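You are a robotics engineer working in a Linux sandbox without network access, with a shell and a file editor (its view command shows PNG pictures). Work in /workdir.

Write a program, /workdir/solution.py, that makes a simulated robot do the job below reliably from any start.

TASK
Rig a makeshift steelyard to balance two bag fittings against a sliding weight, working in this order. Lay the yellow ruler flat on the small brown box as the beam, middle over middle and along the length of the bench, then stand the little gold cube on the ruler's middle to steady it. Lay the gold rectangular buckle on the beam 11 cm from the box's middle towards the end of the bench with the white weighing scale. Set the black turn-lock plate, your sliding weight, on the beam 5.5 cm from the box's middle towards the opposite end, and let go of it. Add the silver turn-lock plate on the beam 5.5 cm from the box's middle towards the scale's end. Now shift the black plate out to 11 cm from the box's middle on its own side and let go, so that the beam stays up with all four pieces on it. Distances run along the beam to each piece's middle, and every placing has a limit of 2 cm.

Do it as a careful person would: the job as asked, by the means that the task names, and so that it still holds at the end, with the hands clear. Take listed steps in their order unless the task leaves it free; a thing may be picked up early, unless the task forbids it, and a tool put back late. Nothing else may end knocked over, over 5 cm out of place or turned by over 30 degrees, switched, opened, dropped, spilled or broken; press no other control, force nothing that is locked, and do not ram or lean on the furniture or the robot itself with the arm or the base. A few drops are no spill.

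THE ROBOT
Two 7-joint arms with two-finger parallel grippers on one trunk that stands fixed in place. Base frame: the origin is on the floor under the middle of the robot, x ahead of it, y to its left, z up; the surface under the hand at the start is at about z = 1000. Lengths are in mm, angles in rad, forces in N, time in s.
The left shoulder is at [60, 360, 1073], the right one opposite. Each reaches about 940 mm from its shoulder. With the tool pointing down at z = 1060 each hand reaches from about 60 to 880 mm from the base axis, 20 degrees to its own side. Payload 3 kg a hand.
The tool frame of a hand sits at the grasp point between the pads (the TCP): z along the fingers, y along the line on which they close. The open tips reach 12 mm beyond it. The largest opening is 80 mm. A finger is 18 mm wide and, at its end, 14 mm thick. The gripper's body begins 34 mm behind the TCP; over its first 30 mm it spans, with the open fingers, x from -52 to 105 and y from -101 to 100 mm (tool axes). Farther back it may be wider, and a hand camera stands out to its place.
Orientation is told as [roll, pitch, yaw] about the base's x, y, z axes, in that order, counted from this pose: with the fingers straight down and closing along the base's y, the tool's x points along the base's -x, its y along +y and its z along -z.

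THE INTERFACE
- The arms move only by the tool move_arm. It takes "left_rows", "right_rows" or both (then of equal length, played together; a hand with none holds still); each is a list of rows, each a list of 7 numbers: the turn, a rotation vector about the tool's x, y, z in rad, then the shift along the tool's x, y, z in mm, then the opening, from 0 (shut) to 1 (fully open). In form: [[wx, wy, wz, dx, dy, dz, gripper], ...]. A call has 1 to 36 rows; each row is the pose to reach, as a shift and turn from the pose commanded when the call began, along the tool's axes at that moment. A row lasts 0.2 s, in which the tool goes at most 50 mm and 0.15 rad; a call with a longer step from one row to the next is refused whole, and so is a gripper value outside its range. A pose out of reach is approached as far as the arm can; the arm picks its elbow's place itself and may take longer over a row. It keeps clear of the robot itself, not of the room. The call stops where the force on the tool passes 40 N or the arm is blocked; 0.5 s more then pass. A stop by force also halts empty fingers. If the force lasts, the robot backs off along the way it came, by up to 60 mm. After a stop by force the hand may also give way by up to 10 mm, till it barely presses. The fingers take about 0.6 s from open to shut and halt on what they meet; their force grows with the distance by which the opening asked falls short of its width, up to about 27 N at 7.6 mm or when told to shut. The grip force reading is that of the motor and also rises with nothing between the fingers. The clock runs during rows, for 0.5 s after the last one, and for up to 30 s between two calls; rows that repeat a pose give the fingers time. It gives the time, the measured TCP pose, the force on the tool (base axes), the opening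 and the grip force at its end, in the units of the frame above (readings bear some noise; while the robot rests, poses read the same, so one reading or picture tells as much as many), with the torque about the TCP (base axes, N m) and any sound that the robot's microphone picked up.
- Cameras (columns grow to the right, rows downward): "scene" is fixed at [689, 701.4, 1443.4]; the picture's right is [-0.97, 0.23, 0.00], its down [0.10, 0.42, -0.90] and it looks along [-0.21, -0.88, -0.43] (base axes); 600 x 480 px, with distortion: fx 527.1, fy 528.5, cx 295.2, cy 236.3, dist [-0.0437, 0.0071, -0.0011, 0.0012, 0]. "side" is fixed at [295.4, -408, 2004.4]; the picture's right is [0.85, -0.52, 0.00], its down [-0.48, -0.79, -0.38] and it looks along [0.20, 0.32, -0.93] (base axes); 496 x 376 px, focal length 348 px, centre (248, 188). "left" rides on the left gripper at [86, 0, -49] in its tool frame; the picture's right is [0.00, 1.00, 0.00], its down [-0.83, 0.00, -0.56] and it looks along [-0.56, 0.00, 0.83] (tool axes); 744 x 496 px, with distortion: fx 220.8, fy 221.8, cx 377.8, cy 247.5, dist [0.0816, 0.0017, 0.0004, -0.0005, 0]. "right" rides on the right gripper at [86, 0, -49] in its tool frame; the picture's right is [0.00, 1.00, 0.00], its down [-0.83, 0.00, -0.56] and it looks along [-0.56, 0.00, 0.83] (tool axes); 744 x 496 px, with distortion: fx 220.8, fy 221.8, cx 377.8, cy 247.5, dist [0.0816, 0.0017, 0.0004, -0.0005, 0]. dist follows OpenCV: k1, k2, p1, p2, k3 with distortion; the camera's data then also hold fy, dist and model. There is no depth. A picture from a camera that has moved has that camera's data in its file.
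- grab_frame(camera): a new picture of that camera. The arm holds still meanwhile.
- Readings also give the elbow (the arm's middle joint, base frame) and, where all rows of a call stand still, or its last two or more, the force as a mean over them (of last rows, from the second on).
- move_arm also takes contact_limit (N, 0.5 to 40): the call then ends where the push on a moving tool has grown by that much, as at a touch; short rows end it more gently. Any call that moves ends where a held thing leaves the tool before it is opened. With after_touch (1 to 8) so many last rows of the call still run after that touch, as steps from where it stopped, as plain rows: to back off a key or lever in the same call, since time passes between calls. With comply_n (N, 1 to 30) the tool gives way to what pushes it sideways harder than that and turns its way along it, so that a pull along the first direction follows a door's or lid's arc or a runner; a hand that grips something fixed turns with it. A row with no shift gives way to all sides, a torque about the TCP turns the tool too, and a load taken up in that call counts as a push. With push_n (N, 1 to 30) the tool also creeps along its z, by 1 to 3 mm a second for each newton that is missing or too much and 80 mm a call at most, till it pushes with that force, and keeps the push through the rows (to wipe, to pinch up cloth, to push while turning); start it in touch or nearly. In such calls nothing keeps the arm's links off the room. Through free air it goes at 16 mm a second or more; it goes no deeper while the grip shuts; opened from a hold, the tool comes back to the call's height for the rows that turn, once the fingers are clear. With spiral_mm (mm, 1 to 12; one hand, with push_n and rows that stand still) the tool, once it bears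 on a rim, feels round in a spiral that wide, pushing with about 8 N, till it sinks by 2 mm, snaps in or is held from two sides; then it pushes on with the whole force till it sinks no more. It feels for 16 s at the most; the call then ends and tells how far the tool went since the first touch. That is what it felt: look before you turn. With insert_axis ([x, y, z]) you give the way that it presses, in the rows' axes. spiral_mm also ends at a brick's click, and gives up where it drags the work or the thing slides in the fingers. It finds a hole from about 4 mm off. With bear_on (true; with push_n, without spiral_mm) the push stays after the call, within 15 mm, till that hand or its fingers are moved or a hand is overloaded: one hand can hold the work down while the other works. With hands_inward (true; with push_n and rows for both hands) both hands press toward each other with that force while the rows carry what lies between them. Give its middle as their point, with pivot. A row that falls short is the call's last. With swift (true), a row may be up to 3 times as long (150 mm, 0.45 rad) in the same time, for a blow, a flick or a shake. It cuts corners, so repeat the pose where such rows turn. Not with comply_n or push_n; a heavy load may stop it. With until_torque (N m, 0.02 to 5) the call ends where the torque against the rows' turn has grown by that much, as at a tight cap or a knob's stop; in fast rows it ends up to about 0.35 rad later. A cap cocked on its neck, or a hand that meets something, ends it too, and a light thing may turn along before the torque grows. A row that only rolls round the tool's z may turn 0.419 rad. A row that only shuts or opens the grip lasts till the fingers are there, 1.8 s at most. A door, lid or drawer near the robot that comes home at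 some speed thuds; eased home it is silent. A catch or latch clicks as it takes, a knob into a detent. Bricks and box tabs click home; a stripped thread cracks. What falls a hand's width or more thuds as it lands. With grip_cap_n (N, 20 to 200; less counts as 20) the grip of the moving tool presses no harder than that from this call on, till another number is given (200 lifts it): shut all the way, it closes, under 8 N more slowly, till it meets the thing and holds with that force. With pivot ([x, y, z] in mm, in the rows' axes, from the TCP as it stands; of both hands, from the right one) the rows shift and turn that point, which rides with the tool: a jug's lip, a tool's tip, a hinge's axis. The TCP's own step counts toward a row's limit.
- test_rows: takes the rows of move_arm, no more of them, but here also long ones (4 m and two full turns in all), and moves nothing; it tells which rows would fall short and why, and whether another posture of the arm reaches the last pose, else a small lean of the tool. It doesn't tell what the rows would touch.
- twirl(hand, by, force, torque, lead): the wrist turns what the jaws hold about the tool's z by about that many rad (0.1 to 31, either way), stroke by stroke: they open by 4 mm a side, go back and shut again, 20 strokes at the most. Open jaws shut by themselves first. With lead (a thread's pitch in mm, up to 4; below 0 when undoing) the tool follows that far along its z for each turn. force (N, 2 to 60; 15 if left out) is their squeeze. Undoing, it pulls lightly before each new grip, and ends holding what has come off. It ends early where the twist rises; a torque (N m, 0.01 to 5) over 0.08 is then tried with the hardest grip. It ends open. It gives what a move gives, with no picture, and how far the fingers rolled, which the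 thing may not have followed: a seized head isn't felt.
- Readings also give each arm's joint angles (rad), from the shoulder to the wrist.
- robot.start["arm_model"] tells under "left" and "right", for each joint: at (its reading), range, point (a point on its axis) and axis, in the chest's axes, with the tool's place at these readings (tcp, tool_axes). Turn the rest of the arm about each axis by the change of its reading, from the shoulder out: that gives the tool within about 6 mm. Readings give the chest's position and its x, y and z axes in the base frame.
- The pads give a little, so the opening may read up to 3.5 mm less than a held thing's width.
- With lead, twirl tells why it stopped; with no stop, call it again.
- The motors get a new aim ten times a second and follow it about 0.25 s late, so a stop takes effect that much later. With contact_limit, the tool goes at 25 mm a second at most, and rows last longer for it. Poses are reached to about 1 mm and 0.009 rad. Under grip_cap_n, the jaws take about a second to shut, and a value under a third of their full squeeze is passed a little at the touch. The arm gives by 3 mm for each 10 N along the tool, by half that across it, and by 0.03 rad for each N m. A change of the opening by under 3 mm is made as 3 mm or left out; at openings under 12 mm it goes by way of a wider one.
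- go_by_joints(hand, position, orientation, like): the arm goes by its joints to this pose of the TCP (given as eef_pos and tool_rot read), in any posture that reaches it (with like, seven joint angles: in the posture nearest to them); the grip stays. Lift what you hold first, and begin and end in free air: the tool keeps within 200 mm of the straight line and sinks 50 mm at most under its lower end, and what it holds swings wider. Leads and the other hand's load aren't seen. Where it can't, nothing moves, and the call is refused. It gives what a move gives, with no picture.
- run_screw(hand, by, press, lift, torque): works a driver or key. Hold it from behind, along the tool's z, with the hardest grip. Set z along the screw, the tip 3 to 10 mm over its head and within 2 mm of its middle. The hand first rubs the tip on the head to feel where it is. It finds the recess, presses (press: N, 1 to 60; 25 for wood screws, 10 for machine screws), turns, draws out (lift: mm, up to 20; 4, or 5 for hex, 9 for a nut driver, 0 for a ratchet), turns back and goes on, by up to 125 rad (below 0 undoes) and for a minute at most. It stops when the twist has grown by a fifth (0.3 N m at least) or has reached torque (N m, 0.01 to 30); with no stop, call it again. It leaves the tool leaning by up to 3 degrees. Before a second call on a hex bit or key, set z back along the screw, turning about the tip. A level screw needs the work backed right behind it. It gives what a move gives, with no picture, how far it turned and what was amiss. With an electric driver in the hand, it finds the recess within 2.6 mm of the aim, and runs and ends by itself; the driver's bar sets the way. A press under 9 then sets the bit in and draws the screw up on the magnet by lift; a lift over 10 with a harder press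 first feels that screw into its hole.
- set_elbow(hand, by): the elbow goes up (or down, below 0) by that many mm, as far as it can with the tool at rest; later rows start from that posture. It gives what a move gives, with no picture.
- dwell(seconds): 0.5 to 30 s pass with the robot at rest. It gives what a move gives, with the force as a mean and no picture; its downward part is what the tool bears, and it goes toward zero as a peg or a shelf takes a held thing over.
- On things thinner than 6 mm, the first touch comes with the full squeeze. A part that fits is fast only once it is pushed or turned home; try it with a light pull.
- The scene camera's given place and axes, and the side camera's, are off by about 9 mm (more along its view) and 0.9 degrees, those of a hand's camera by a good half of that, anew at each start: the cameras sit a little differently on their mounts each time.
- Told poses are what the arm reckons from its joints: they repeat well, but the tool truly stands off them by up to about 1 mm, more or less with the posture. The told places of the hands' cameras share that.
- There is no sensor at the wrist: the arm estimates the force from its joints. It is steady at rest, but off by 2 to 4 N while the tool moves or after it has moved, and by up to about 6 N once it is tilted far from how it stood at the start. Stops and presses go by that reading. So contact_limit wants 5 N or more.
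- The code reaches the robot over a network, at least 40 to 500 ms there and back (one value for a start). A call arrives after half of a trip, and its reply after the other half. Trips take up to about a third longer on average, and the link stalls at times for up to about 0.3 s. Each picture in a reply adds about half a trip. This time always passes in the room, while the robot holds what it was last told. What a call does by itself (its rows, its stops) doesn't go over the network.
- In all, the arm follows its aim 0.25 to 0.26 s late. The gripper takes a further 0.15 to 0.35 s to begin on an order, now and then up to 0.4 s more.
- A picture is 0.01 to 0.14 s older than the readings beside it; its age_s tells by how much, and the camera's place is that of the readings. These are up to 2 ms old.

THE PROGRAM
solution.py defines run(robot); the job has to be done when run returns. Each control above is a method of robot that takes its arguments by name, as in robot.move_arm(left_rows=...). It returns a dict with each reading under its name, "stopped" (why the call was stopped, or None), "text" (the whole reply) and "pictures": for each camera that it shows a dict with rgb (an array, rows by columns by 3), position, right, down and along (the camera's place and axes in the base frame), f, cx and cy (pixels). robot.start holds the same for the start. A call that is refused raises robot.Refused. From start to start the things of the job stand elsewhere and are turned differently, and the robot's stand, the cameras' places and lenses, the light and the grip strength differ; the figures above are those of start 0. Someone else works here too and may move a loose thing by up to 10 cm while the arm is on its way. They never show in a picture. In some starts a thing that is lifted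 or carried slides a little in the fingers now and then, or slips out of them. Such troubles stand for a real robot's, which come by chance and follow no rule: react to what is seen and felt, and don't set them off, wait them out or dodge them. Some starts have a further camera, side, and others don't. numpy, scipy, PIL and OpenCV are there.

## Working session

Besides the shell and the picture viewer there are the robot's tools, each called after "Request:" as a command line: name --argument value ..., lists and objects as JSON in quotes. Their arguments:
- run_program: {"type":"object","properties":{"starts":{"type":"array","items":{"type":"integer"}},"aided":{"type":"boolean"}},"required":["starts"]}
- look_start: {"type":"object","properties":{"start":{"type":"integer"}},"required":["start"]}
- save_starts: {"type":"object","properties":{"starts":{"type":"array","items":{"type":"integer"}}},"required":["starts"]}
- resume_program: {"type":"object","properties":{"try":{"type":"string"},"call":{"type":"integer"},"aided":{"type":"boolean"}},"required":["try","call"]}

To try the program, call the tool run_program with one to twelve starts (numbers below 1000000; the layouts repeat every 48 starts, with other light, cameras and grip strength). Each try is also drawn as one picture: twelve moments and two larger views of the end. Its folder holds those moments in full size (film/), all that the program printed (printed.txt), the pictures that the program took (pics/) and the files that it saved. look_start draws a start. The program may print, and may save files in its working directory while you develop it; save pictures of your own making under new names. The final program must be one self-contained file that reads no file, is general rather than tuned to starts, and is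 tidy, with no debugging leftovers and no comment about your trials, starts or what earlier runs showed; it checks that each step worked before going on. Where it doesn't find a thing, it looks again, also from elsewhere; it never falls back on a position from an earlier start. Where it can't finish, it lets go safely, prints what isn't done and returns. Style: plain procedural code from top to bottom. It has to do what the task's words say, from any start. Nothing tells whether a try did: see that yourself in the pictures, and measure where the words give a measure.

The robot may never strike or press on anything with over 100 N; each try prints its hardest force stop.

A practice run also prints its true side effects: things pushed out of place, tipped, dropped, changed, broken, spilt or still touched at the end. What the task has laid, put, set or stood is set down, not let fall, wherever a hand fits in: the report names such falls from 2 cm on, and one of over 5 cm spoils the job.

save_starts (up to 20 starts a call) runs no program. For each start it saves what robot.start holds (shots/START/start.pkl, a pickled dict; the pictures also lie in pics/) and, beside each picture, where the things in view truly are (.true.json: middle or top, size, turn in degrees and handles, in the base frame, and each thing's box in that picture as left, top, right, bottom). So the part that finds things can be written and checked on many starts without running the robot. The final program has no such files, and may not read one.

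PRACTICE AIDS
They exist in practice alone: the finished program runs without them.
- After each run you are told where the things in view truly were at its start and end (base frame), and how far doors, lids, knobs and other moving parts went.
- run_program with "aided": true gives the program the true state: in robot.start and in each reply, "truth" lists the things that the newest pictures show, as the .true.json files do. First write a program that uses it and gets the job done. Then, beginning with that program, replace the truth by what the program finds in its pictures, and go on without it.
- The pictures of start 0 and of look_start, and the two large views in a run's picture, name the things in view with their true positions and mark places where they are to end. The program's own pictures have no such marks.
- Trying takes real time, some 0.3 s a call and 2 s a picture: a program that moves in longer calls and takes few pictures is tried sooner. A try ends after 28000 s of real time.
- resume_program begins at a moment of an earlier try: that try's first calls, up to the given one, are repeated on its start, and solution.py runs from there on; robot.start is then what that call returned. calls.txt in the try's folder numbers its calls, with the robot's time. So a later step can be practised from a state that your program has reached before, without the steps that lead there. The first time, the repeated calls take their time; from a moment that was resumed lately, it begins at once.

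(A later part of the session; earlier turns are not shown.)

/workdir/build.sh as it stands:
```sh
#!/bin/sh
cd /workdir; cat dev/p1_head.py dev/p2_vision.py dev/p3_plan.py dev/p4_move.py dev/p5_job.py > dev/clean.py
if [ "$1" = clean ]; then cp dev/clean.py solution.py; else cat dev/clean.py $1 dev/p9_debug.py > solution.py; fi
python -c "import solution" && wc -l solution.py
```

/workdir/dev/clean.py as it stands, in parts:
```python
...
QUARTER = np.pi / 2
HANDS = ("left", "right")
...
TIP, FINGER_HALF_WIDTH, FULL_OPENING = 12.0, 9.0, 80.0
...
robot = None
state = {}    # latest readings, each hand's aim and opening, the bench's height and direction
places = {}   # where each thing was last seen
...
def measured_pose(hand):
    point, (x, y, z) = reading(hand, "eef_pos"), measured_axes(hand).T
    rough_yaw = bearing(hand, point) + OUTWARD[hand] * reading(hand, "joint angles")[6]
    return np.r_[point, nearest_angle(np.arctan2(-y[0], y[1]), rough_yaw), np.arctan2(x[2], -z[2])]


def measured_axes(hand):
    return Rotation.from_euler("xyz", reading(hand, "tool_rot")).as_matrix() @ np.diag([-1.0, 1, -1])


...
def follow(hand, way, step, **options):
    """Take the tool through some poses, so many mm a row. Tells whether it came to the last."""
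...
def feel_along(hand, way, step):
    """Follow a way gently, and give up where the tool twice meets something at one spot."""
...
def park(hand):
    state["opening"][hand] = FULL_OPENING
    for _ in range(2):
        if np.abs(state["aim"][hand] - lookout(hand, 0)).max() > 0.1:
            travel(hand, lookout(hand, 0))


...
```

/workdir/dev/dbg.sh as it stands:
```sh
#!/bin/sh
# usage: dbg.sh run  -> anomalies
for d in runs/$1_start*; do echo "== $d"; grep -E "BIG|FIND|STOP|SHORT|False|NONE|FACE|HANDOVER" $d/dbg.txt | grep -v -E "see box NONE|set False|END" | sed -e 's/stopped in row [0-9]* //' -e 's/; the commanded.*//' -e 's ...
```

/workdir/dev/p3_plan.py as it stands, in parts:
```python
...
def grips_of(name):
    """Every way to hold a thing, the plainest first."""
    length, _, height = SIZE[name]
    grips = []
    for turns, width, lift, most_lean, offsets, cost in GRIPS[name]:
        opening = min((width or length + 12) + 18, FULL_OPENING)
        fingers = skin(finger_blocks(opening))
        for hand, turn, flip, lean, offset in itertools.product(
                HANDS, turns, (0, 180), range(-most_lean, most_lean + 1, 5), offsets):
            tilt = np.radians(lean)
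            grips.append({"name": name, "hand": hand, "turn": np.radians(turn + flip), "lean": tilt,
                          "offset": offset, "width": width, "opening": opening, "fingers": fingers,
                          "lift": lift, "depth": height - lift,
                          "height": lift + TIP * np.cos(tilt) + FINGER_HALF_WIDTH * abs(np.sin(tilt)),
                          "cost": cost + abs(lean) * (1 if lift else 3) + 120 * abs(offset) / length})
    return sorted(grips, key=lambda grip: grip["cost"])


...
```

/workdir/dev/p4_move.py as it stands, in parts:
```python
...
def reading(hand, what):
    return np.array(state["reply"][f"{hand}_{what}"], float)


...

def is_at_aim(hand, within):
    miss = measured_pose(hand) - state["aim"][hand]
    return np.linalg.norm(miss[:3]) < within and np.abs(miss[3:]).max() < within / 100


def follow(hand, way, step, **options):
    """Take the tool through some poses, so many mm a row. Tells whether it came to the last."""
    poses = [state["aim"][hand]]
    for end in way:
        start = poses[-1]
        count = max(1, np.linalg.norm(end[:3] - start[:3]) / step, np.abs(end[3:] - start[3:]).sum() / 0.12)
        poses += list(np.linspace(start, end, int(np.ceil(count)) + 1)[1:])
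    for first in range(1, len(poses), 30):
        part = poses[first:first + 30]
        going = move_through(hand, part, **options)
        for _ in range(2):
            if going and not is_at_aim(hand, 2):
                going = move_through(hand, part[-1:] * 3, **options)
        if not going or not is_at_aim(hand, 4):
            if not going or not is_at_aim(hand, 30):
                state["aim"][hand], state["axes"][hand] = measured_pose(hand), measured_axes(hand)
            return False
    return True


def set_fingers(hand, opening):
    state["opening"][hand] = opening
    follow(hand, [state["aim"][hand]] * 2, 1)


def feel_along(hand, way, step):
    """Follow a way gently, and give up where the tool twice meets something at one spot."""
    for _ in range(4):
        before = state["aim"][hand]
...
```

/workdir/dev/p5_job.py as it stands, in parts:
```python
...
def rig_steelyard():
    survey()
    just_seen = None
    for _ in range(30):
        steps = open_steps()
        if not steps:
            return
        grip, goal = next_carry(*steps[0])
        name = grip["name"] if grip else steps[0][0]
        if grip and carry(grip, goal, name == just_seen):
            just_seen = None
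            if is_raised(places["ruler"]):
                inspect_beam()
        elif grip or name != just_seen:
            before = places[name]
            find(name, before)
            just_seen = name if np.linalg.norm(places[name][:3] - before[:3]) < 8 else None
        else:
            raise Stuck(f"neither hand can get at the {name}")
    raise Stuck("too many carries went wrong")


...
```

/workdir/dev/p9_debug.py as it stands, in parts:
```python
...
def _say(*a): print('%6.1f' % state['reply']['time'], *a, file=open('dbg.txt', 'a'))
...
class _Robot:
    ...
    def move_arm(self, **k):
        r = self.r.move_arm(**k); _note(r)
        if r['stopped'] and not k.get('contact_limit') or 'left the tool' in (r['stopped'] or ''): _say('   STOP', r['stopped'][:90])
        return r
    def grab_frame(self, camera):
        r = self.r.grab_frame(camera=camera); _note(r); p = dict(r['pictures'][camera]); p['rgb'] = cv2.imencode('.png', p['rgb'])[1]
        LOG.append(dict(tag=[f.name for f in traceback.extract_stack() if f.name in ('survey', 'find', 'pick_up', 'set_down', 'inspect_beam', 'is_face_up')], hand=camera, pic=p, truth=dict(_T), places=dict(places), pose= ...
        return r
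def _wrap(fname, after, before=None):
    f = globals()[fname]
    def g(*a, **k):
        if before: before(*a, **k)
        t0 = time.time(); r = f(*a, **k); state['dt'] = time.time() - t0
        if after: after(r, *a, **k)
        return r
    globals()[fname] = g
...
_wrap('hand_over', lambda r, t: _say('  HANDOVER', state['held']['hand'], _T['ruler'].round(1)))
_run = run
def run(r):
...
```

```bash
cd /workdir && grep -n -E "PLAN|SHORT|pick|release|set |FIND|STOP" runs/013_start28/dbg.txt | cut -c1-200 | head -90; ls runs/013_start28
```

```text
2:  35.2 PLAN 5s ruler 0 -> ruler right turn 0 lean 0 off -80 lift 0 [ 568.8  -99.8 1070.     1.6]
5:  78.7   pick True w 32.9 h 0.8 ruler (480 -135 1000 y90) err -1 0 0 a0
10:  85.7    release ruler (569 -100 1071 y90) err 1 1 0 a0 ruler tilt 1.0
11:  89.7   set True
14:  94.4 PLAN 0s cube 0 -> cube right turn 0 lean 0 off 0 lift 4 [ 568.4  -99.5 1073.     1.6]
17: 106.7   pick True w 21.9 h 0.0 cube (416 -181 1000 y17) err 0 1 0 a0
18: 115.5    release cube (568 -100 1074 y90) err 1 -1 0 a-1 ruler tilt 0.0
19: 119.1   set True
23: 124.0 PLAN 0s buckle 110 -> buckle left turn 180 lean 0 off 0 lift 0 [ 567.5   10.3 1073.     1.6]
26: 147.4   pick True w 35.9 h 0.5 buckle (646 139 1000 y177) err 2 1 0 a1
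27: 156.1    release buckle (567 10 1074 y90) err 0 0 0 a1 ruler tilt 0.0
28: 159.7   set True
33: 164.4 PLAN 0s black plate -55 -> black plate left turn 180 lean 0 off 0 lift 7 [ 569.5 -153.3 1073.     1.6]
37: 180.2   pick False w 23.8  black plate (490 149 1000 y90) err -35 58 0 a12 BIG
38: 180.2   FIND black plate [ 490.  149. 1000.] true [ 525   91 1000    0]
41: 187.3 PLAN 1s black plate -55 -> black plate right turn 0 lean 15 off 0 lift 7 [ 569.5 -153.3 1073.     1.6]
42: 201.8    TRAVEL SHORT right [5.2510e+02 1.0760e+02 1.0823e+03 1.4100e+00 2.5000e-01] [5.27240e+02 1.07630e+02 1.07888e+03 1.40000e+00 2.60000e-01]
43: 201.8   pick False w 23.2  black plate (525 92 1000 y80) err 0 1 0 a1
44: 201.8   FIND black plate [ 525.   92. 1000.] true [ 525   91 1000    0]
45: 209.0    TRAVEL SHORT right [4.9750e+02 9.1400e+01 1.2034e+03 1.0000e-02 0.0000e+00] [ 499.65   92.23 1200.      0.      0.  ]
47: 214.6    TRAVEL SHORT right [4.9700e+02 9.0800e+01 1.1357e+03 1.0000e-02 0.0000e+00] [ 498.74   91.14 1132.      0.      0.  ]
49: 214.6 PLAN 1s black plate -55 -> black plate right turn 0 lean 20 off 0 lift 7 [ 569.5 -153.3 1073.     1.6]
50: 224.0    TRAVEL SHORT right [5.2590e+02 1.1090e+02 1.0817e+03 1.3900e+00 3.4000e-01] [5.28000e+02 1.11200e+02 1.07774e+03 1.39000e+00 3.50000e-01]
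51: 224.0   pick False w 23.6  black plate (524 91 1000 y79) err -1 0 0 a1
52: 224.0   FIND black plate [ 524.   91. 1000.] true [ 525   91 1000    0]
53: 231.2    TRAVEL SHORT right [4.9740e+02 9.0500e+01 1.2036e+03 1.0000e-02 0.0000e+00] [ 499.31   90.92 1200.      0.      0.  ]
56: 236.7 PLAN 1s black plate -55 -> black plate right turn 0 lean 20 off 0 lift 7 [ 569.5 -153.3 1073.     1.6]
57: 246.1    TRAVEL SHORT right [5.2530e+02 1.1120e+02 1.0813e+03 1.3900e+00 3.4000e-01] [5.27540e+02 1.10890e+02 1.07774e+03 1.39000e+00 3.50000e-01]
58: 246.1   pick False w 23.8  black plate (524 91 1000 y79) err -1 0 0 a1
59: 246.1   FIND black plate [ 524.   91. 1000.] true [ 525   91 1000    0]
60: 253.5    TRAVEL SHORT right [ 4.9650e+02  8.9200e+01  1.2034e+03  1.0000e-02 -0.0000e+00] [ 498.89   90.61 1200.      0.      0.  ]
62: 259.0    TRAVEL SHORT right [ 4.9640e+02  9.0200e+01  1.1353e+03  1.0000e-02 -0.0000e+00] [ 498.78   90.82 1132.      0.      0.  ]
64: 259.0 PLAN 1s black plate -55 -> black plate right turn 0 lean 20 off 0 lift 7 [ 569.5 -153.3 1073.     1.6]
65: 268.4    TRAVEL SHORT right [5.2590e+02 1.1120e+02 1.0815e+03 1.3900e+00 3.4000e-01] [5.27790e+02 1.10950e+02 1.07774e+03 1.39000e+00 3.50000e-01]
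66: 268.4   pick False w 23.8  black plate (524 91 1000 y79) err -1 0 0 a1
67: 268.4   FIND black plate [ 524.   91. 1000.] true [ 525   91 1000    0]
70: 281.3 PLAN 1s black plate -55 -> black plate right turn 0 lean 20 off 0 lift 7 [ 569.5 -153.3 1073.     1.6]
72: 304.7   pick False w 23.4  black plate (525 92 1000 y79) err 0 1 0 a1
73: 304.7   FIND black plate [ 525.   92. 1000.] true [ 525   91 1000    0]
74: 312.0    TRAVEL SHORT right [ 4.9730e+02  9.1300e+01  1.2032e+03  1.0000e-02 -0.0000e+00] [ 499.69   91.95 1200.      0.      0.  ]
76: 317.4    TRAVEL SHORT right [ 4.9650e+02  9.0200e+01  1.1354e+03  1.0000e-02 -0.0000e+00] [ 498.76   90.52 1132.      0.      0.  ]
78: 317.4 PLAN 1s black plate -55 -> black plate right turn 0 lean 20 off 0 lift 7 [ 569.5 -153.3 1073.     1.6]
79: 326.8    TRAVEL SHORT right [5.2590e+02 1.1130e+02 1.0814e+03 1.4000e+00 3.4000e-01] [5.27770e+02 1.11140e+02 1.07774e+03 1.39000e+00 3.50000e-01]
80: 326.8   pick False w 23.6  black plate (524 91 1000 y79) err -1 0 0 a1
81: 326.8   FIND black plate [ 524.   91. 1000.] true [ 525   91 1000    0]
82: 333.9    TRAVEL SHORT right [ 4.9650e+02  8.9400e+01  1.2033e+03  1.0000e-02 -0.0000e+00] [ 499.12   90.86 1200.      0.      0.  ]
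84: 339.2    TRAVEL SHORT right [ 4.9580e+02  9.0200e+01  1.1352e+03  1.0000e-02 -0.0000e+00] [ 498.4   90.7 1132.     0.     0. ]
86: 339.2 PLAN 1s black plate -55 -> black plate right turn 0 lean 20 off 0 lift 7 [ 569.5 -153.3 1073.     1.6]
88: 362.4   pick False w 23.2  black plate (525 92 1000 y79) err 0 1 0 a1
89: 362.4   FIND black plate [ 525.   92. 1000.] true [ 525   91 1000    0]
90: 369.8    TRAVEL SHORT right [4.9710e+02 9.0900e+01 1.2035e+03 1.0000e-02 0.0000e+00] [ 499.6    92.11 1200.      0.      0.  ]
92: 375.2    TRAVEL SHORT right [4.9670e+02 8.9800e+01 1.1356e+03 1.0000e-02 0.0000e+00] [ 498.51   90.75 1132.      0.      0.  ]
94: 375.2 PLAN 1s black plate -55 -> black plate right turn 0 lean 20 off 0 lift 7 [ 569.5 -153.3 1073.     1.6]
95: 384.5    TRAVEL SHORT right [5.2570e+02 1.1110e+02 1.0815e+03 1.3900e+00 3.4000e-01] [5.28040e+02 1.11310e+02 1.07774e+03 1.39000e+00 3.50000e-01]
96: 384.5   pick False w 23.9  black plate (524 91 1000 y79) err -1 0 0 a1
97: 384.5   FIND black plate [ 524.   91. 1000.] true [ 525   91 1000    0]
99: 397.2    TRAVEL SHORT right [ 4.9640e+02  9.0000e+01  1.1354e+03  1.0000e-02 -0.0000e+00] [ 498.8   90.4 1132.     0.     0. ]
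101: 397.2 PLAN 0s black plate -55 -> black plate right turn 0 lean 15 off 0 lift 7 [ 569.5 -153.3 1073.     1.6]
103: 420.4   pick False w 23.2  black plate (524 91 1000 y79) err -1 0 0 a1
104: 420.4   FIND black plate [ 524.   91. 1000.] true [ 525   91 1000    0]
105: 427.6    TRAVEL SHORT right [ 4.9690e+02  8.9400e+01  1.2033e+03  1.0000e-02 -0.0000e+00] [ 499.28   90.48 1200.      0.      0.  ]
107: 433.0    TRAVEL SHORT right [ 4.9680e+02  8.9700e+01  1.1355e+03  1.0000e-02 -0.0000e+00] [ 498.92   90.32 1132.      0.      0.  ]
109: 433.0 PLAN 1s black plate -55 -> black plate right turn 0 lean 20 off 0 lift 7 [ 569.5 -153.3 1073.     1.6]
110: 442.3    TRAVEL SHORT right [5.2560e+02 1.1060e+02 1.0814e+03 1.3900e+00 3.4000e-01] [5.27860e+02 1.10930e+02 1.07774e+03 1.39000e+00 3.50000e-01]
111: 442.3   pick False w 23.6  black plate (524 91 1000 y79) err -1 0 0 a0
112: 442.3   FIND black plate [ 524.   91. 1000.] true [ 525   91 1000    0]
113: 449.6    TRAVEL SHORT right [ 496.7   90.3 1203.5    0.     0. ] [ 499.09   90.67 1200.      0.      0.  ]
115: 454.9    TRAVEL SHORT right [ 496.    90.5 1135.     0.     0. ] [ 498.63   91.3  1132.      0.      0.  ]
117: 454.9 PLAN 1s black plate -55 -> black plate right turn 0 lean 20 off 0 lift 7 [ 569.5 -153.3 1073.     1.6]
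118: 464.6    TRAVEL SHORT right [5.2520e+02 1.1100e+02 1.0812e+03 1.3900e+00 3.4000e-01] [5.27940e+02 1.11060e+02 1.07774e+03 1.39000e+00 3.50000e-01]
119: 464.6   pick False w 23.9  black plate (524 91 1000 y79) err -1 0 0 a1
120: 464.6   FIND black plate [ 524.   91. 1000.] true [ 525   91 1000    0]
121: 471.8    TRAVEL SHORT right [ 4.9640e+02  8.9900e+01  1.2028e+03  1.0000e-02 -0.0000e+00] [ 499.24   90.79 1200.      0.      0.  ]
124: 477.3 PLAN 1s black plate -55 -> black plate right turn 0 lean 20 off 0 lift 7 [ 569.5 -153.3 1073.     1.6]
125: 486.5    TRAVEL SHORT right [5.2520e+02 1.1110e+02 1.0815e+03 1.3900e+00 3.4000e-01] [5.27940e+02 1.11150e+02 1.07774e+03 1.39000e+00 3.50000e-01]
126: 486.5   pick False w 23.6  black plate (524 91 1000 y79) err -1 0 0 a0
127: 486.5   FIND black plate [ 524.   91. 1000.] true [ 525   91 1000    0]
128: 493.8    TRAVEL SHORT right [ 4.9710e+02  8.9900e+01  1.2034e+03  1.0000e-02 -0.0000e+00] [ 499.18   90.89 1200.      0.      0.  ]
130: 499.1    TRAVEL SHORT right [ 4.9670e+02  9.0200e+01  1.1355e+03  1.0000e-02 -0.0000e+00] [ 498.7   90.7 1132.     0.     0. ]
132: 499.1 PLAN 1s black plate -55 -> black plate right turn 0 lean 20 off 0 lift 7 [ 569.5 -153.3 1073.     1.6]
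133: 508.8    TRAVEL SHORT right [5.2530e+02 1.1140e+02 1.0811e+03 1.4000e+00 3.4000e-01] [5.27760e+02 1.11060e+02 1.07774e+03 1.39000e+00 3.50000e-01]
134: 508.8   pick False w 23.8  black plate (524 91 1000 y79) err -1 0 0 a1
135: 508.8   FIND black plate [ 524.   91. 1000.] true [ 525   91 1000    0]
136: 516.0    TRAVEL SHORT right [ 4.9700e+02  8.9000e+01  1.2031e+03  1.0000e-02 -0.0000e+00] [ 499.13   90.77 1200.      0.      0.  ]
139: 521.5 PLAN 1s black plate -55 -> black plate right turn 0 lean 20 off 0 lift 7 [ 569.5 -153.3 1073.     1.6]
141: 546.0   pick True w 5.1 h 0.0 black plate (525 92 1000 y79) err 3 1 0 a-1
142: 561.9    release black plate (569 -153 1074 y90) err 1 2 1 a0 ruler tilt 0.0
143: 565.4   set True
149: 574.1 PLAN 0s silver plate 55 -> silver plate right turn 0 lean 0 off 0 lift 7 [ 568.3  -44.5 1073.     1.6]
152: 596.0   pick True w 5.1 h 0.0 silver plate (410 -91 1000 y90) err 2 -1 0 a0
calls.txt
dbg.txt
film
film.png
log2.pkl
pics
printed.txt
solution.py
```

```bash
cd /workdir && head -c 3000 runs/013_start28/calls.txt; grep -n "SHORT" runs/013_start27/dbg.txt; cat runs/013_start28/printed.txt | head
```

```text
1 2.7 s move_arm
2 6.3 s move_arm
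3 6.5 s grab_frame
4 10.3 s move_arm
5 10.6 s grab_frame
6 14.5 s move_arm
7 14.7 s grab_frame
8 18.1 s move_arm
9 18.3 s grab_frame
10 22.4 s move_arm
11 23.4 s move_arm
12 23.6 s grab_frame
13 27.4 s move_arm
14 27.6 s grab_frame
15 31.6 s move_arm
16 31.8 s grab_frame
17 35.2 s move_arm
18 35.4 s grab_frame
19 67.0 s move_arm
20 67.4 s grab_frame
21 69.1 s move_arm
22 72.6 s move_arm
23 74.8 s move_arm
24 76.5 s move_arm
25 76.7 s grab_frame
26 78.7 s move_arm
27 80.1 s move_arm
28 82.7 s move_arm
29 82.9 s grab_frame
30 85.7 s move_arm
31 85.9 s grab_frame
32 87.8 s move_arm
33 89.7 s move_arm
34 94.4 s move_arm
35 94.7 s grab_frame
36 99.2 s move_arm
37 99.4 s grab_frame
38 100.8 s move_arm
39 104.5 s move_arm
40 104.8 s grab_frame
41 106.7 s move_arm
42 108.0 s move_arm
43 113.2 s move_arm
44 115.5 s move_arm
45 117.2 s move_arm
46 119.1 s move_arm
47 124.0 s move_arm
48 124.2 s grab_frame
49 129.4 s move_arm
50 130.7 s move_arm
51 135.4 s move_arm
52 135.7 s grab_frame
53 137.1 s move_arm
54 140.7 s move_arm
55 143.0 s move_arm
56 144.7 s move_arm
57 144.9 s grab_frame
58 147.4 s move_arm
59 148.6 s move_arm
60 153.7 s move_arm
61 156.1 s move_arm
62 157.7 s move_arm
63 159.7 s move_arm
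64 164.4 s move_arm
65 164.7 s grab_frame
66 170.9 s move_arm
67 171.2 s grab_frame
68 172.7 s move_arm
69 176.5 s move_arm
70 176.7 s grab_frame
71 178.4 s move_arm
72 180.2 s move_arm
73 184.6 s move_arm
74 184.8 s grab_frame
75 187.3 s move_arm
76 187.6 s grab_frame
77 192.7 s move_arm
78 199.1 s move_arm
79 200.5 s move_arm
80 201.8 s move_arm
81 206.3 s move_arm
82 207.7 s move_arm
83 209.0 s move_arm
84 209.3 s grab_frame
85 211.7 s move_arm
86 213.1 s move_arm
87 214.6 s move_arm
88 214.8 s grab_frame
89 221.4 s move_arm
90 222.7 s move_arm
91 224.0 s move_arm
92 228.5 s move_arm
93 229.9 s move_arm
94 231.2 s move_arm
95 231.5 s grab_frame
96 234.0 s move_arm
97 235.4 s move_arm
98 236.7 s move_arm
99 237.0 s grab_frame
100 243.4 s move_arm
101 244.8 s move_arm
102 246.1 s move_arm
103 250.7 s move_arm
104 252.1 s move_arm
105 253.5 s move_arm
106 253.8 s grab_frame
107 256.3 s move_arm
108 257.6 s move_arm
109 259.0 s move_arm
110 259.2 s grab_frame
111 265.6 s move_arm
112 267.0 s move_arm
113 268.4 s move_arm
114 273.2 s move_arm
115 274.5 s move_arm
116 275.9 s move_arm
117 276.2 s grab_frame
118 278.6 s move_arm
119 279.9 s move_arm
120 281.3 s move_arm
121 281.5 s grab_frame
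122 287.9 s move_arm
123 289.2 s move_arm
124 290.5 s move_arm
125 290.7 s grab_frame
126 292.3 s move_arm
127 293.6 s move_arm
128 295.0 s move_arm
129 296.1 s move_arm
130 297.5 s move_arm
131 298.8 s move_arm
132 302.0 s move_arm
133 303.3 s move_arm
134 304.7 s move_arm
135 309.3 s move_arm
136 310.7 s move_arm
137 312.0 s move_arm
138 312.2 s grab_frame
139 314.7 s move_arm
140 316.0 s move_arm
141 317.4 s move_arm
142 317.6 s grab_frame
143 324.0 s move_arm
144 325.4 s move_arm
145 326.8 s move_arm
146 331.3 s move_arm
147 332.6 s mo71: 385.9    TRAVEL SHORT right [ 6.7940e+02  4.3600e+01  1.1544e+03  1.0000e-02 -0.0000e+00] [ 683.69   41.96 1155.      0.      0.  ]
Done: the beam is up with all four pieces in their places.
```

```bash
cd /workdir && cp solution.py dev/solution_debug_013.py && cat > solution.py <<'EOF'
import numpy as np
def show(tag, r):
    print(tag, np.round(r['right_eef_pos'],1), np.round(r['right_tool_rot'],3), np.round(r['right_joint angles'],3), np.round(r['right_elbow']), r['right_force'], r['stopped'])
def run(robot):
    r = robot.start
    show('start', r)
    print(r['text'][:900])
    print([ (j['range']) for j in robot.start.get('arm_model',{}).get('right',{}).get('joints',[])] if 'arm_model' in robot.start else 'no model')
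    t = robot.test_rows(right_rows=[[0,0,0,0,0,0,0.3]])
    print(t['text'][:500])
    r = robot.move_arm(right_rows=[[0,0,0,0,0,0,0.3]]*10); show('still', r); print(r['text'][:300])
    r = robot.set_elbow(hand='right', by=40); show('elbow up', r); print(r['text'][:300])
    r = robot.move_arm(right_rows=[[0,0,0,0,0,0,0.3]]*5); show('still', r)
    r = robot.set_elbow(hand='right', by=-100); show('elbow down', r); print(r['text'][:300])
    r = robot.move_arm(right_rows=[[0,0,0,0,0,0,0.3]]*5); show('still', r)
EOF
```

```text
(no output)
```

Request:
resume_program --try "013_start28" --call 80 --aided true

```text
start 28: the program ran to its end; ended at 212 s after 6 calls; force stops 0; side effects: none; picture: runs/014_start28/film.png
truly, at the start (base frame, mm): ruler middle [481.0, -135.0, 1001.0], turned -90.0 degrees; small brown box middle [570.0, -100.0, 1035.0], turned -90.0 degrees; letter die middle [416.0, -181.0, 1011.0], turned -161.0 degrees; buckle middle [644.0, 139.0, 1002.0], turned 177.0 degrees; turn-lock plate middle [490.0, 150.0, 1008.0], turned -90.0 degrees; turn-lock plate middle [410.0, -90.0, 1008.0], turned -90.0 degrees; counting scale tare key middle [453.0, 438.0, 1050.0], slid to -0.0 (shut 0.0, open 2.0); eyelet box middle [635.0, 550.0, 1170.0], turned -87.0 degrees; sample key middle [453.0, 466.0, 1050.0], slid to -0.0 (shut 0.0, open 2.0); zip stop box middle [635.0, 550.0, 1126.0], turned -93.0 degrees; order sheet middle [870.0, -370.0, 1000.0], its own corners [[792.0, -535.0, 1000.0], [999.0, -498.0, 1000.0], [948.0, -206.0, 1000.0], [741.0, -242.0, 1000.0]], 100% lying open; counting scale pan middle [608.0, 570.0, 1099.0], slid to 0.5 (shut -2.0, open 12.0)
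truly, at the end (base frame, mm): ruler middle [568.0, -101.0, 1071.0], turned -90.0 degrees; small brown box middle [570.0, -100.0, 1035.0], turned -90.0 degrees; letter die middle [567.0, -99.0, 1084.0], turned -89.0 degrees; buckle middle [567.0, 10.0, 1075.0], turned 90.0 degrees; turn-lock plate middle [525.0, 91.0, 1008.0], turned -101.0 degrees; turn-lock plate middle [410.0, -90.0, 1008.0], turned -90.0 degrees; counting scale tare key middle [453.0, 438.0, 1050.0], slid to -0.0 (shut 0.0, open 2.0); sample key middle [453.0, 466.0, 1050.0], slid to -0.0 (shut 0.0, open 2.0); eyelet box middle [635.0, 550.0, 1170.0], turned -87.0 degrees; zip stop box middle [635.0, 550.0, 1126.0], turned -93.0 degrees; counting scale pan middle [608.0, 570.0, 1099.0], slid to 0.5 (shut -2.0, open 12.0); counting scale middle [580.0, 570.0, 1040.0], turned -90.0 degrees
truly, parts that move: counting scale tare key slides from 0 (shut) to 2 (open) mm: -0 at the start, -0 to -0 on the way, -0 at the end; sample key slides from 0 (shut) to 2 (open) mm: -0 at the start, -0 to -0 on the way, -0 at the end; counting scale pan slides from -2 (shut) to 12 (open) mm: 0.5 at the start, 0.5 to 0.5 on the way, 0.5 at the end
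91. 1311.] [2.0, 1.5, -1.0] None
time: 201.8
left_eef_pos: [399.6, 399.8, 1259.6]
left_tool_rot: [0.002, 0.147, 0.0]
left_force: [1.4, -0.1, -0.3]
left_mean force: [1.4, -0.08, -0.3]
left_moment: [0.05, 0.24, -0.16]
left_width: 80.0
left_grasp_force: 0.0
left_joint angles: [0.12, -0.565, -0.157, 2.1, -0.089, 1.749, -0.016]
left_elbow: [-38.0, 384.9, 1383.0]
right_eef_pos: [525.2, 107.7, 1082.5]
right_tool_rot: [0.002, 0.253, 1.407]
right_force: [2.0, 1.5, -1.0]
right_mean force: [1.97, 1.45, -0.96]
right_moment: [-0.16, 0.4, -0.03]
right_width: 23.2
right_grasp_force: 0.2
right_joint angles: [0.876, 0.501, -0.063, 1.306, -0.106, 1.548, -0.576]
right_elbow: [207.1, -191.0, 1311.1]
right joints allow a turn about the tool's z of: [2.793, -3.142]
chest position: [0.0, 0.0, 1073.0]
chest axes: [[1.0, 0.0, 0.0], [0.0, 1.0, 0.0], [0.0, 0.0, 1.0]]
[]
every row is in reach
still [ 525.2  107.7 1082.5] [0.002 0.253 1.407] [ 0.876  0.501 -0.063  1.306 -0.106  1.548 -0.576] [ 207. -191. 1311.] [2.0, 1.3, -1.0] None
time: 205.0
left_eef_pos: [399.6, 399.8, 1259.6]
left_tool_rot: [0.002, 0.147, 0.0]
left_force: [1.4, -0.1, -0.3]
left_mean force: [1.45, -0.09, -0.29]
left_moment: [0.04, 0.26, -0.15]
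left_width: 80.0
left_grasp_force: 0.0
left_joint angles: [0.12, -0.565, -0.157, 2.1, -0.089, 1.749, -0.016]
left_e
elbow up [ 525.2  107.7 1082.5] [0.002 0.253 1.407] [ 0.876  0.501 -0.063  1.306 -0.106  1.548 -0.576] [ 207. -191. 1311.] [2.1, 1.4, -0.9] None
time: 206.0
left_eef_pos: [399.6, 399.8, 1259.6]
left_tool_rot: [0.002, 0.147, 0.0]
left_force: [1.4, 0.0, -0.5]
left_moment: [0.04, 0.24, -0.17]
left_width: 80.0
left_grasp_force: 0.0
left_joint angles: [0.12, -0.565, -0.157, 2.1, -0.089, 1.749, -0.016]
left_elbow: [-37.9, 384.9, 1383.0]
right_eef_
still [ 525.2  107.7 1082.5] [0.002 0.253 1.407] [ 0.876  0.501 -0.063  1.306 -0.106  1.548 -0.576] [ 207. -191. 1311.] [2.1, 1.4, -0.8] None
elbow down [ 524.8  107.9 1082. ] [0.003 0.251 1.408] [ 1.634  1.089 -1.522  1.251  0.876  1.801 -1.077] [ 125.  -73. 1216.] [0.1, -1.1, -0.4] None
time: 210.5
left_eef_pos: [399.6, 399.8, 1259.6]
left_tool_rot: [0.002, 0.147, 0.0]
left_force: [1.4, 0.1, -0.4]
left_moment: [0.01, 0.29, -0.28]
left_width: 80.0
left_grasp_force: 0.1
left_joint angles: [0.12, -0.565, -0.157, 2.1, -0.089, 1.749, -0.016]
left_elbow: [-38.0, 385.2, 1384.1]
right_eef_
still [ 525.   107.7 1082.1] [0.002 0.253 1.407] [ 1.632  1.087 -1.52   1.25   0.874  1.801 -1.075] [ 125.  -74. 1216.] [0.1, -1.1, 0.3] None
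```

```bash
cd /workdir && grep -h "STOP" runs/0*/dbg.txt | head -3; cat > dev/diag.py <<'EOF'

_mt = move_through
def move_through(hand, poses, **options):
    r = _mt(hand, poses, **options)
    m = measured_pose(hand) - state["aim"][hand]
    print(hand, len(poses), 'aim', state["aim"][hand].round(2), 'miss', m[:3].round(1), Rotation.from_matrix(measured_axes(hand) @ state["axes"][hand].T).as_rotvec().round(4), state['reply']['stopped'])
    return r
def run(the_robot):
    global robot
    robot = the_robot
    np.set_printoptions(suppress=True)
    state.update(reply=robot.start, bench=1000.0, along=QUARTER, ends=[], held=None, fallen=set(), hand="left", turnovers=0,
                 opening=dict.fromkeys(HANDS, FULL_OPENING), mounts={hand: [] for hand in HANDS}, cast={})
    state.update(aim={hand: measured_pose(hand) for hand in HANDS}, axes={hand: measured_axes(hand) for hand in HANDS})
    park('left'); park('right')
    far = np.array([500, 100, 1200, 0, 0.])
    follow('right', [far], 45); park('right')
    for yaw in (0, 1.5):
        low = np.array([420, -330, 1030, yaw, 0.])
        follow('right', [low + [0, 0, 100, 0, 0], low], 45)
        feel_along('right', [low - [0, 0, 30, 0, 0]], 1.5)
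        follow('right', [low + [0, 0, 100, 0, 0]], 20)
        follow('right', [far], 45); park('right')
EOF
cat dev/clean.py dev/diag.py > solution.py
```

```text
  53.1    STOP stopped in row 11 (right hand): the held thing left the tool; the commanded pose is now th
 206.1    STOP stopped in row 4 (left hand): the held thing left the tool; the commanded pose is now the 
 235.1    STOP stopped in row 5 (left hand): the held thing left the tool; the commanded pose is now the 
```

Request:
run_program --starts '[28]' --aided true

```text
start 28: the program ran to its end; ended at 54 s after 16 calls; force stops 0; side effects: none; picture: runs/015_start28/film.png
truly, at the start (base frame, mm): ruler middle [481.0, -135.0, 1001.0], turned -90.0 degrees; small brown box middle [570.0, -100.0, 1035.0], turned -90.0 degrees; letter die middle [416.0, -181.0, 1011.0], turned -161.0 degrees; buckle middle [644.0, 139.0, 1002.0], turned 177.0 degrees; turn-lock plate middle [490.0, 150.0, 1008.0], turned -90.0 degrees; turn-lock plate middle [410.0, -90.0, 1008.0], turned -90.0 degrees; counting scale tare key middle [453.0, 438.0, 1050.0], slid to -0.0 (shut 0.0, open 2.0); eyelet box middle [635.0, 550.0, 1170.0], turned -87.0 degrees; sample key middle [453.0, 466.0, 1050.0], slid to -0.0 (shut 0.0, open 2.0); zip stop box middle [635.0, 550.0, 1126.0], turned -93.0 degrees; order sheet middle [870.0, -370.0, 1000.0], its own corners [[792.0, -535.0, 1000.0], [999.0, -498.0, 1000.0], [948.0, -206.0, 1000.0], [741.0, -242.0, 1000.0]], 100% lying open; counting scale pan middle [608.0, 570.0, 1099.0], slid to 0.5 (shut -2.0, open 12.0)
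truly, at the end (base frame, mm): ruler middle [481.0, -135.0, 1001.0], turned -90.0 degrees; small brown box middle [570.0, -100.0, 1035.0], turned -90.0 degrees; letter die middle [416.0, -181.0, 1011.0], turned -161.0 degrees; buckle middle [644.0, 139.0, 1002.0], turned 177.0 degrees; turn-lock plate middle [490.0, 150.0, 1008.0], turned -90.0 degrees; turn-lock plate middle [410.0, -90.0, 1008.0], turned -90.0 degrees; counting scale tare key middle [453.0, 438.0, 1050.0], slid to -0.0 (shut 0.0, open 2.0); sample key middle [453.0, 466.0, 1050.0], slid to -0.0 (shut 0.0, open 2.0); eyelet box middle [635.0, 550.0, 1170.0], turned -87.0 degrees; zip stop box middle [635.0, 550.0, 1126.0], turned -93.0 degrees; counting scale pan middle [608.0, 570.0, 1099.0], slid to 0.5 (shut -2.0, open 12.0); counting scale middle [580.0, 570.0, 1040.0], turned -90.0 degrees
truly, parts that move: counting scale tare key slides from 0 (shut) to 2 (open) mm: -0 at the start, -0 to -0 on the way, -0 at the end; sample key slides from 0 (shut) to 2 (open) mm: -0 at the start, -0 to -0 on the way, -0 at the end; counting scale pan slides from -2 (shut) to 12 (open) mm: 0.5 at the start, 0.5 to 0.5 on the way, 0.5 at the end
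left 14 aim [ 400.    400.   1260.      0.      0.15] miss [-0.6  0.4  0.4] [-0.002   0.002  -0.0037] None
right 10 aim [ 400.   -400.   1260.      0.      0.15] miss [-0.3 -0.7  0.3] [ 0.004  -0.003   0.0034] None
right 12 aim [ 500.  100. 1200.    0.    0.] miss [ 0.  -0.2  0.7] [ 0.002 -0.    -0.002] None
right 24 aim [ 400.   -400.   1260.      0.      0.15] miss [ 0.   0.4 -0.5] [-0.002  -0.003   0.0033] None
right 7 aim [ 420. -330. 1030.    0.    0.] miss [0.8 0.4 0.6] [-0.002  0.002  0.   ] None
right 20 aim [ 420. -330. 1000.    0.    0.] miss [ 0.7 -0.1 12.8] [-0.002  0.002  0.   ] stopped in row 14 (right hand): the force on the tool changed by as much as was asked; the commanded pose now lies on the row's line, as far along as the tool got
right 9 aim [ 420. -330. 1000.    0.    0.] miss [ 0.6  0.  12.7] [0.    0.    0.002] stopped in row 4 (right hand): the force on the tool changed by as much as was asked; the commanded pose now lies on the row's line, as far along as the tool got
right 6 aim [ 420. -330. 1130.    0.    0.] miss [-0.5 -0.3  0.1] [0. 0. 0.] None
right 10 aim [ 500.  100. 1200.    0.    0.] miss [-0.1 -1.   1.1] [-0.002  0.     0.   ] None
right 24 aim [ 400.   -400.   1260.      0.      0.15] miss [-1.1 -0.5 -0.3] [0.002  0.     0.0007] None
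right 17 aim [ 420.  -330.  1030.     1.5    0. ] miss [-0.8 -0.2  0. ] [ 0.0019 -0.0021 -0.002 ] None
right 20 aim [ 420.  -330.  1000.     1.5    0. ] miss [-0.3  0.  12.7] [ 0.     0.    -0.002] stopped in row 13 (right hand): the force on the tool changed by as much as was asked; the commanded pose now lies on the row's line, as far along as the tool got
right 9 aim [ 420.  -330.  1000.     1.5    0. ] miss [-0.1  0.  12.7] [-0.0001 -0.002  -0.004 ] stopped in row 4 (right hand): the force on the tool changed by as much as was asked; the commanded pose now lies on the row's line, as far along as the tool got
right 6 aim [ 420.  -330.  1130.     1.5    0. ] miss [-0.5 -0.4  0.5] [ 0.0018 -0.0031  0.006 ] None
right 13 aim [ 500.  100. 1200.    0.    0.] miss [-1.  -0.1  0.4] [ 0.002 -0.004  0.   ] None
right 24 aim [ 400.   -400.   1260.      0.      0.15] miss [ 0.  -1.1  0. ] [-0.    -0.     0.004] None
```

```bash
cd /workdir && python - <<'EOF'
import re
p='dev/p4_move.py'; s=open(p).read()
old=s[s.index('def is_at_aim'):s.index('def set_fingers')]
new='''def is_at_aim(hand, within):
    miss = measured_pose(hand) - state["aim"][hand]
    return np.linalg.norm(miss[:3]) < within and np.abs(miss[3:]).max() < within / 100


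def reset_aim(hand):
    """Count the next rows from where the tool is measured to be."""
    state["aim"][hand], state["axes"][hand] = measured_pose(hand), measured_axes(hand)


def follow(hand, way, step, **options):
    """Take the tool through some poses, so many mm a row. Tells whether it came to the last."""
    poses = [state["aim"][hand]]
    for end in way:
        start = poses[-1]
        count = max(1, np.linalg.norm(end[:3] - start[:3]) / step, np.abs(end[3:] - start[3:]).sum() / 0.12)
        poses += list(np.linspace(start, end, int(np.ceil(count)) + 1)[1:])
    for first in range(1, len(poses), 30):
        part = poses[first:first + 30]
        going = move_through(hand, part, **options)
        for has_settled in (False, True):
            if going and not is_at_aim(hand, 2):
                if has_settled and is_at_aim(hand, 12) and np.linalg.norm(reading(hand, "force")) < 8:
                    reset_aim(hand)
                going = move_through(hand, part[-1:] * 3, **options)
        if not going or not is_at_aim(hand, 4):
            if not going or not is_at_aim(hand, 30):
                reset_aim(hand)
            return False
    return True


'''
s=s.replace(old,new); open(p,'w').write(s)

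p='dev/p3_plan.py'; s=open(p).read()
s=s.replace('''            tilt = np.radians(lean)
''','''            tilt, misses = np.radians(lean), state["misses"].count((name, hand, np.radians(turn + flip)))
''').replace('''"cost": cost + abs(lean) * (1 if lift else 3) + 120 * abs(offset) / length})''','''"cost": cost + abs(lean) * (1 if lift else 3) + 120 * abs(offset) / length + 20 * misses})''')
open(p,'w').write(s)

p='dev/p5_job.py'; s=open(p).read()
s=s.replace('''            just_seen = name if np.linalg.norm(places[name][:3] - before[:3]) < 8 else None
''','''            just_seen = name if np.linalg.norm(places[name][:3] - before[:3]) < 8 else None
            if grip and just_seen:
                state["misses"].append((name, grip["hand"], grip["turn"]))
''').replace('''    state.update(reply=robot.start, bench=1000.0, along=QUARTER, ends=[], held=None, fallen=set(), hand="left", turnovers=0,
                 opening=dict.fromkeys(HANDS, FULL_OPENING), mounts={hand: [] for hand in HANDS}, cast={})
    state.update(aim={hand: measured_pose(hand) for hand in HANDS}, axes={hand: measured_axes(hand) for hand in HANDS})
''','''    state.update(reply=robot.start, aim={}, axes={}, opening=dict.fromkeys(HANDS, FULL_OPENING), hand="left",
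                 mounts={hand: [] for hand in HANDS}, cast={}, bench=1000.0, along=QUARTER, ends=[],
                 held=None, fallen=set(), misses=[], turnovers=0)
    for hand in HANDS:
        reset_aim(hand)
''')
open(p,'w').write(s)
EOF
grep -rh "out of reach\|as far as" runs/*/printed.txt runs/*/dbg.txt 2>/dev/null | cut -c1-220 | sort | uniq -c | sort -rn | head -5; ./build.sh
```

```text
1204 solution.py
```

```bash
cd /workdir && python - <<'EOF'
p='dev/p4_move.py'; s=open(p).read()
s=s.replace('''def follow(hand, way, step, **options):''','''def has_drifted(hand):
    """Whether a tool that is off its aim is neither pushed aside nor at the end of its reach."""
    still = [[0] * 6 + [state["opening"][hand] / FULL_OPENING]]
    return (np.linalg.norm(reading(hand, "force")) < 8
            and "every row is in reach" in robot.test_rows(**{f"{hand}_rows": still})["text"])


def follow(hand, way, step, **options):''')
s=s.replace('''                if has_settled and is_at_aim(hand, 12) and np.linalg.norm(reading(hand, "force")) < 8:
''','''                if has_settled and is_at_aim(hand, 30) and has_drifted(hand):
''')
open(p,'w').write(s)
p='dev/p9_debug.py'; s=open(p).read()
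s=s.replace('''    def grab_frame(self, camera):''','''    def test_rows(self, **k): return self.r.test_rows(**k)
    def grab_frame(self, camera):''')
s=s.replace('''_run = run''','''_wrap('has_drifted', lambda r, h: _say('   DRIFT', r, h, (measured_pose(h) - state['aim'][h]).round(2)))
np.set_printoptions(suppress=True)
_run = run''')
open(p,'w').write(s)
EOF
sed -i 's/BIG|FIND|STOP|SHORT/BIG|DRIFT|FIND|STOP|SHORT/' dev/dbg.sh; ./build.sh
```

```text
1214 solution.py
```

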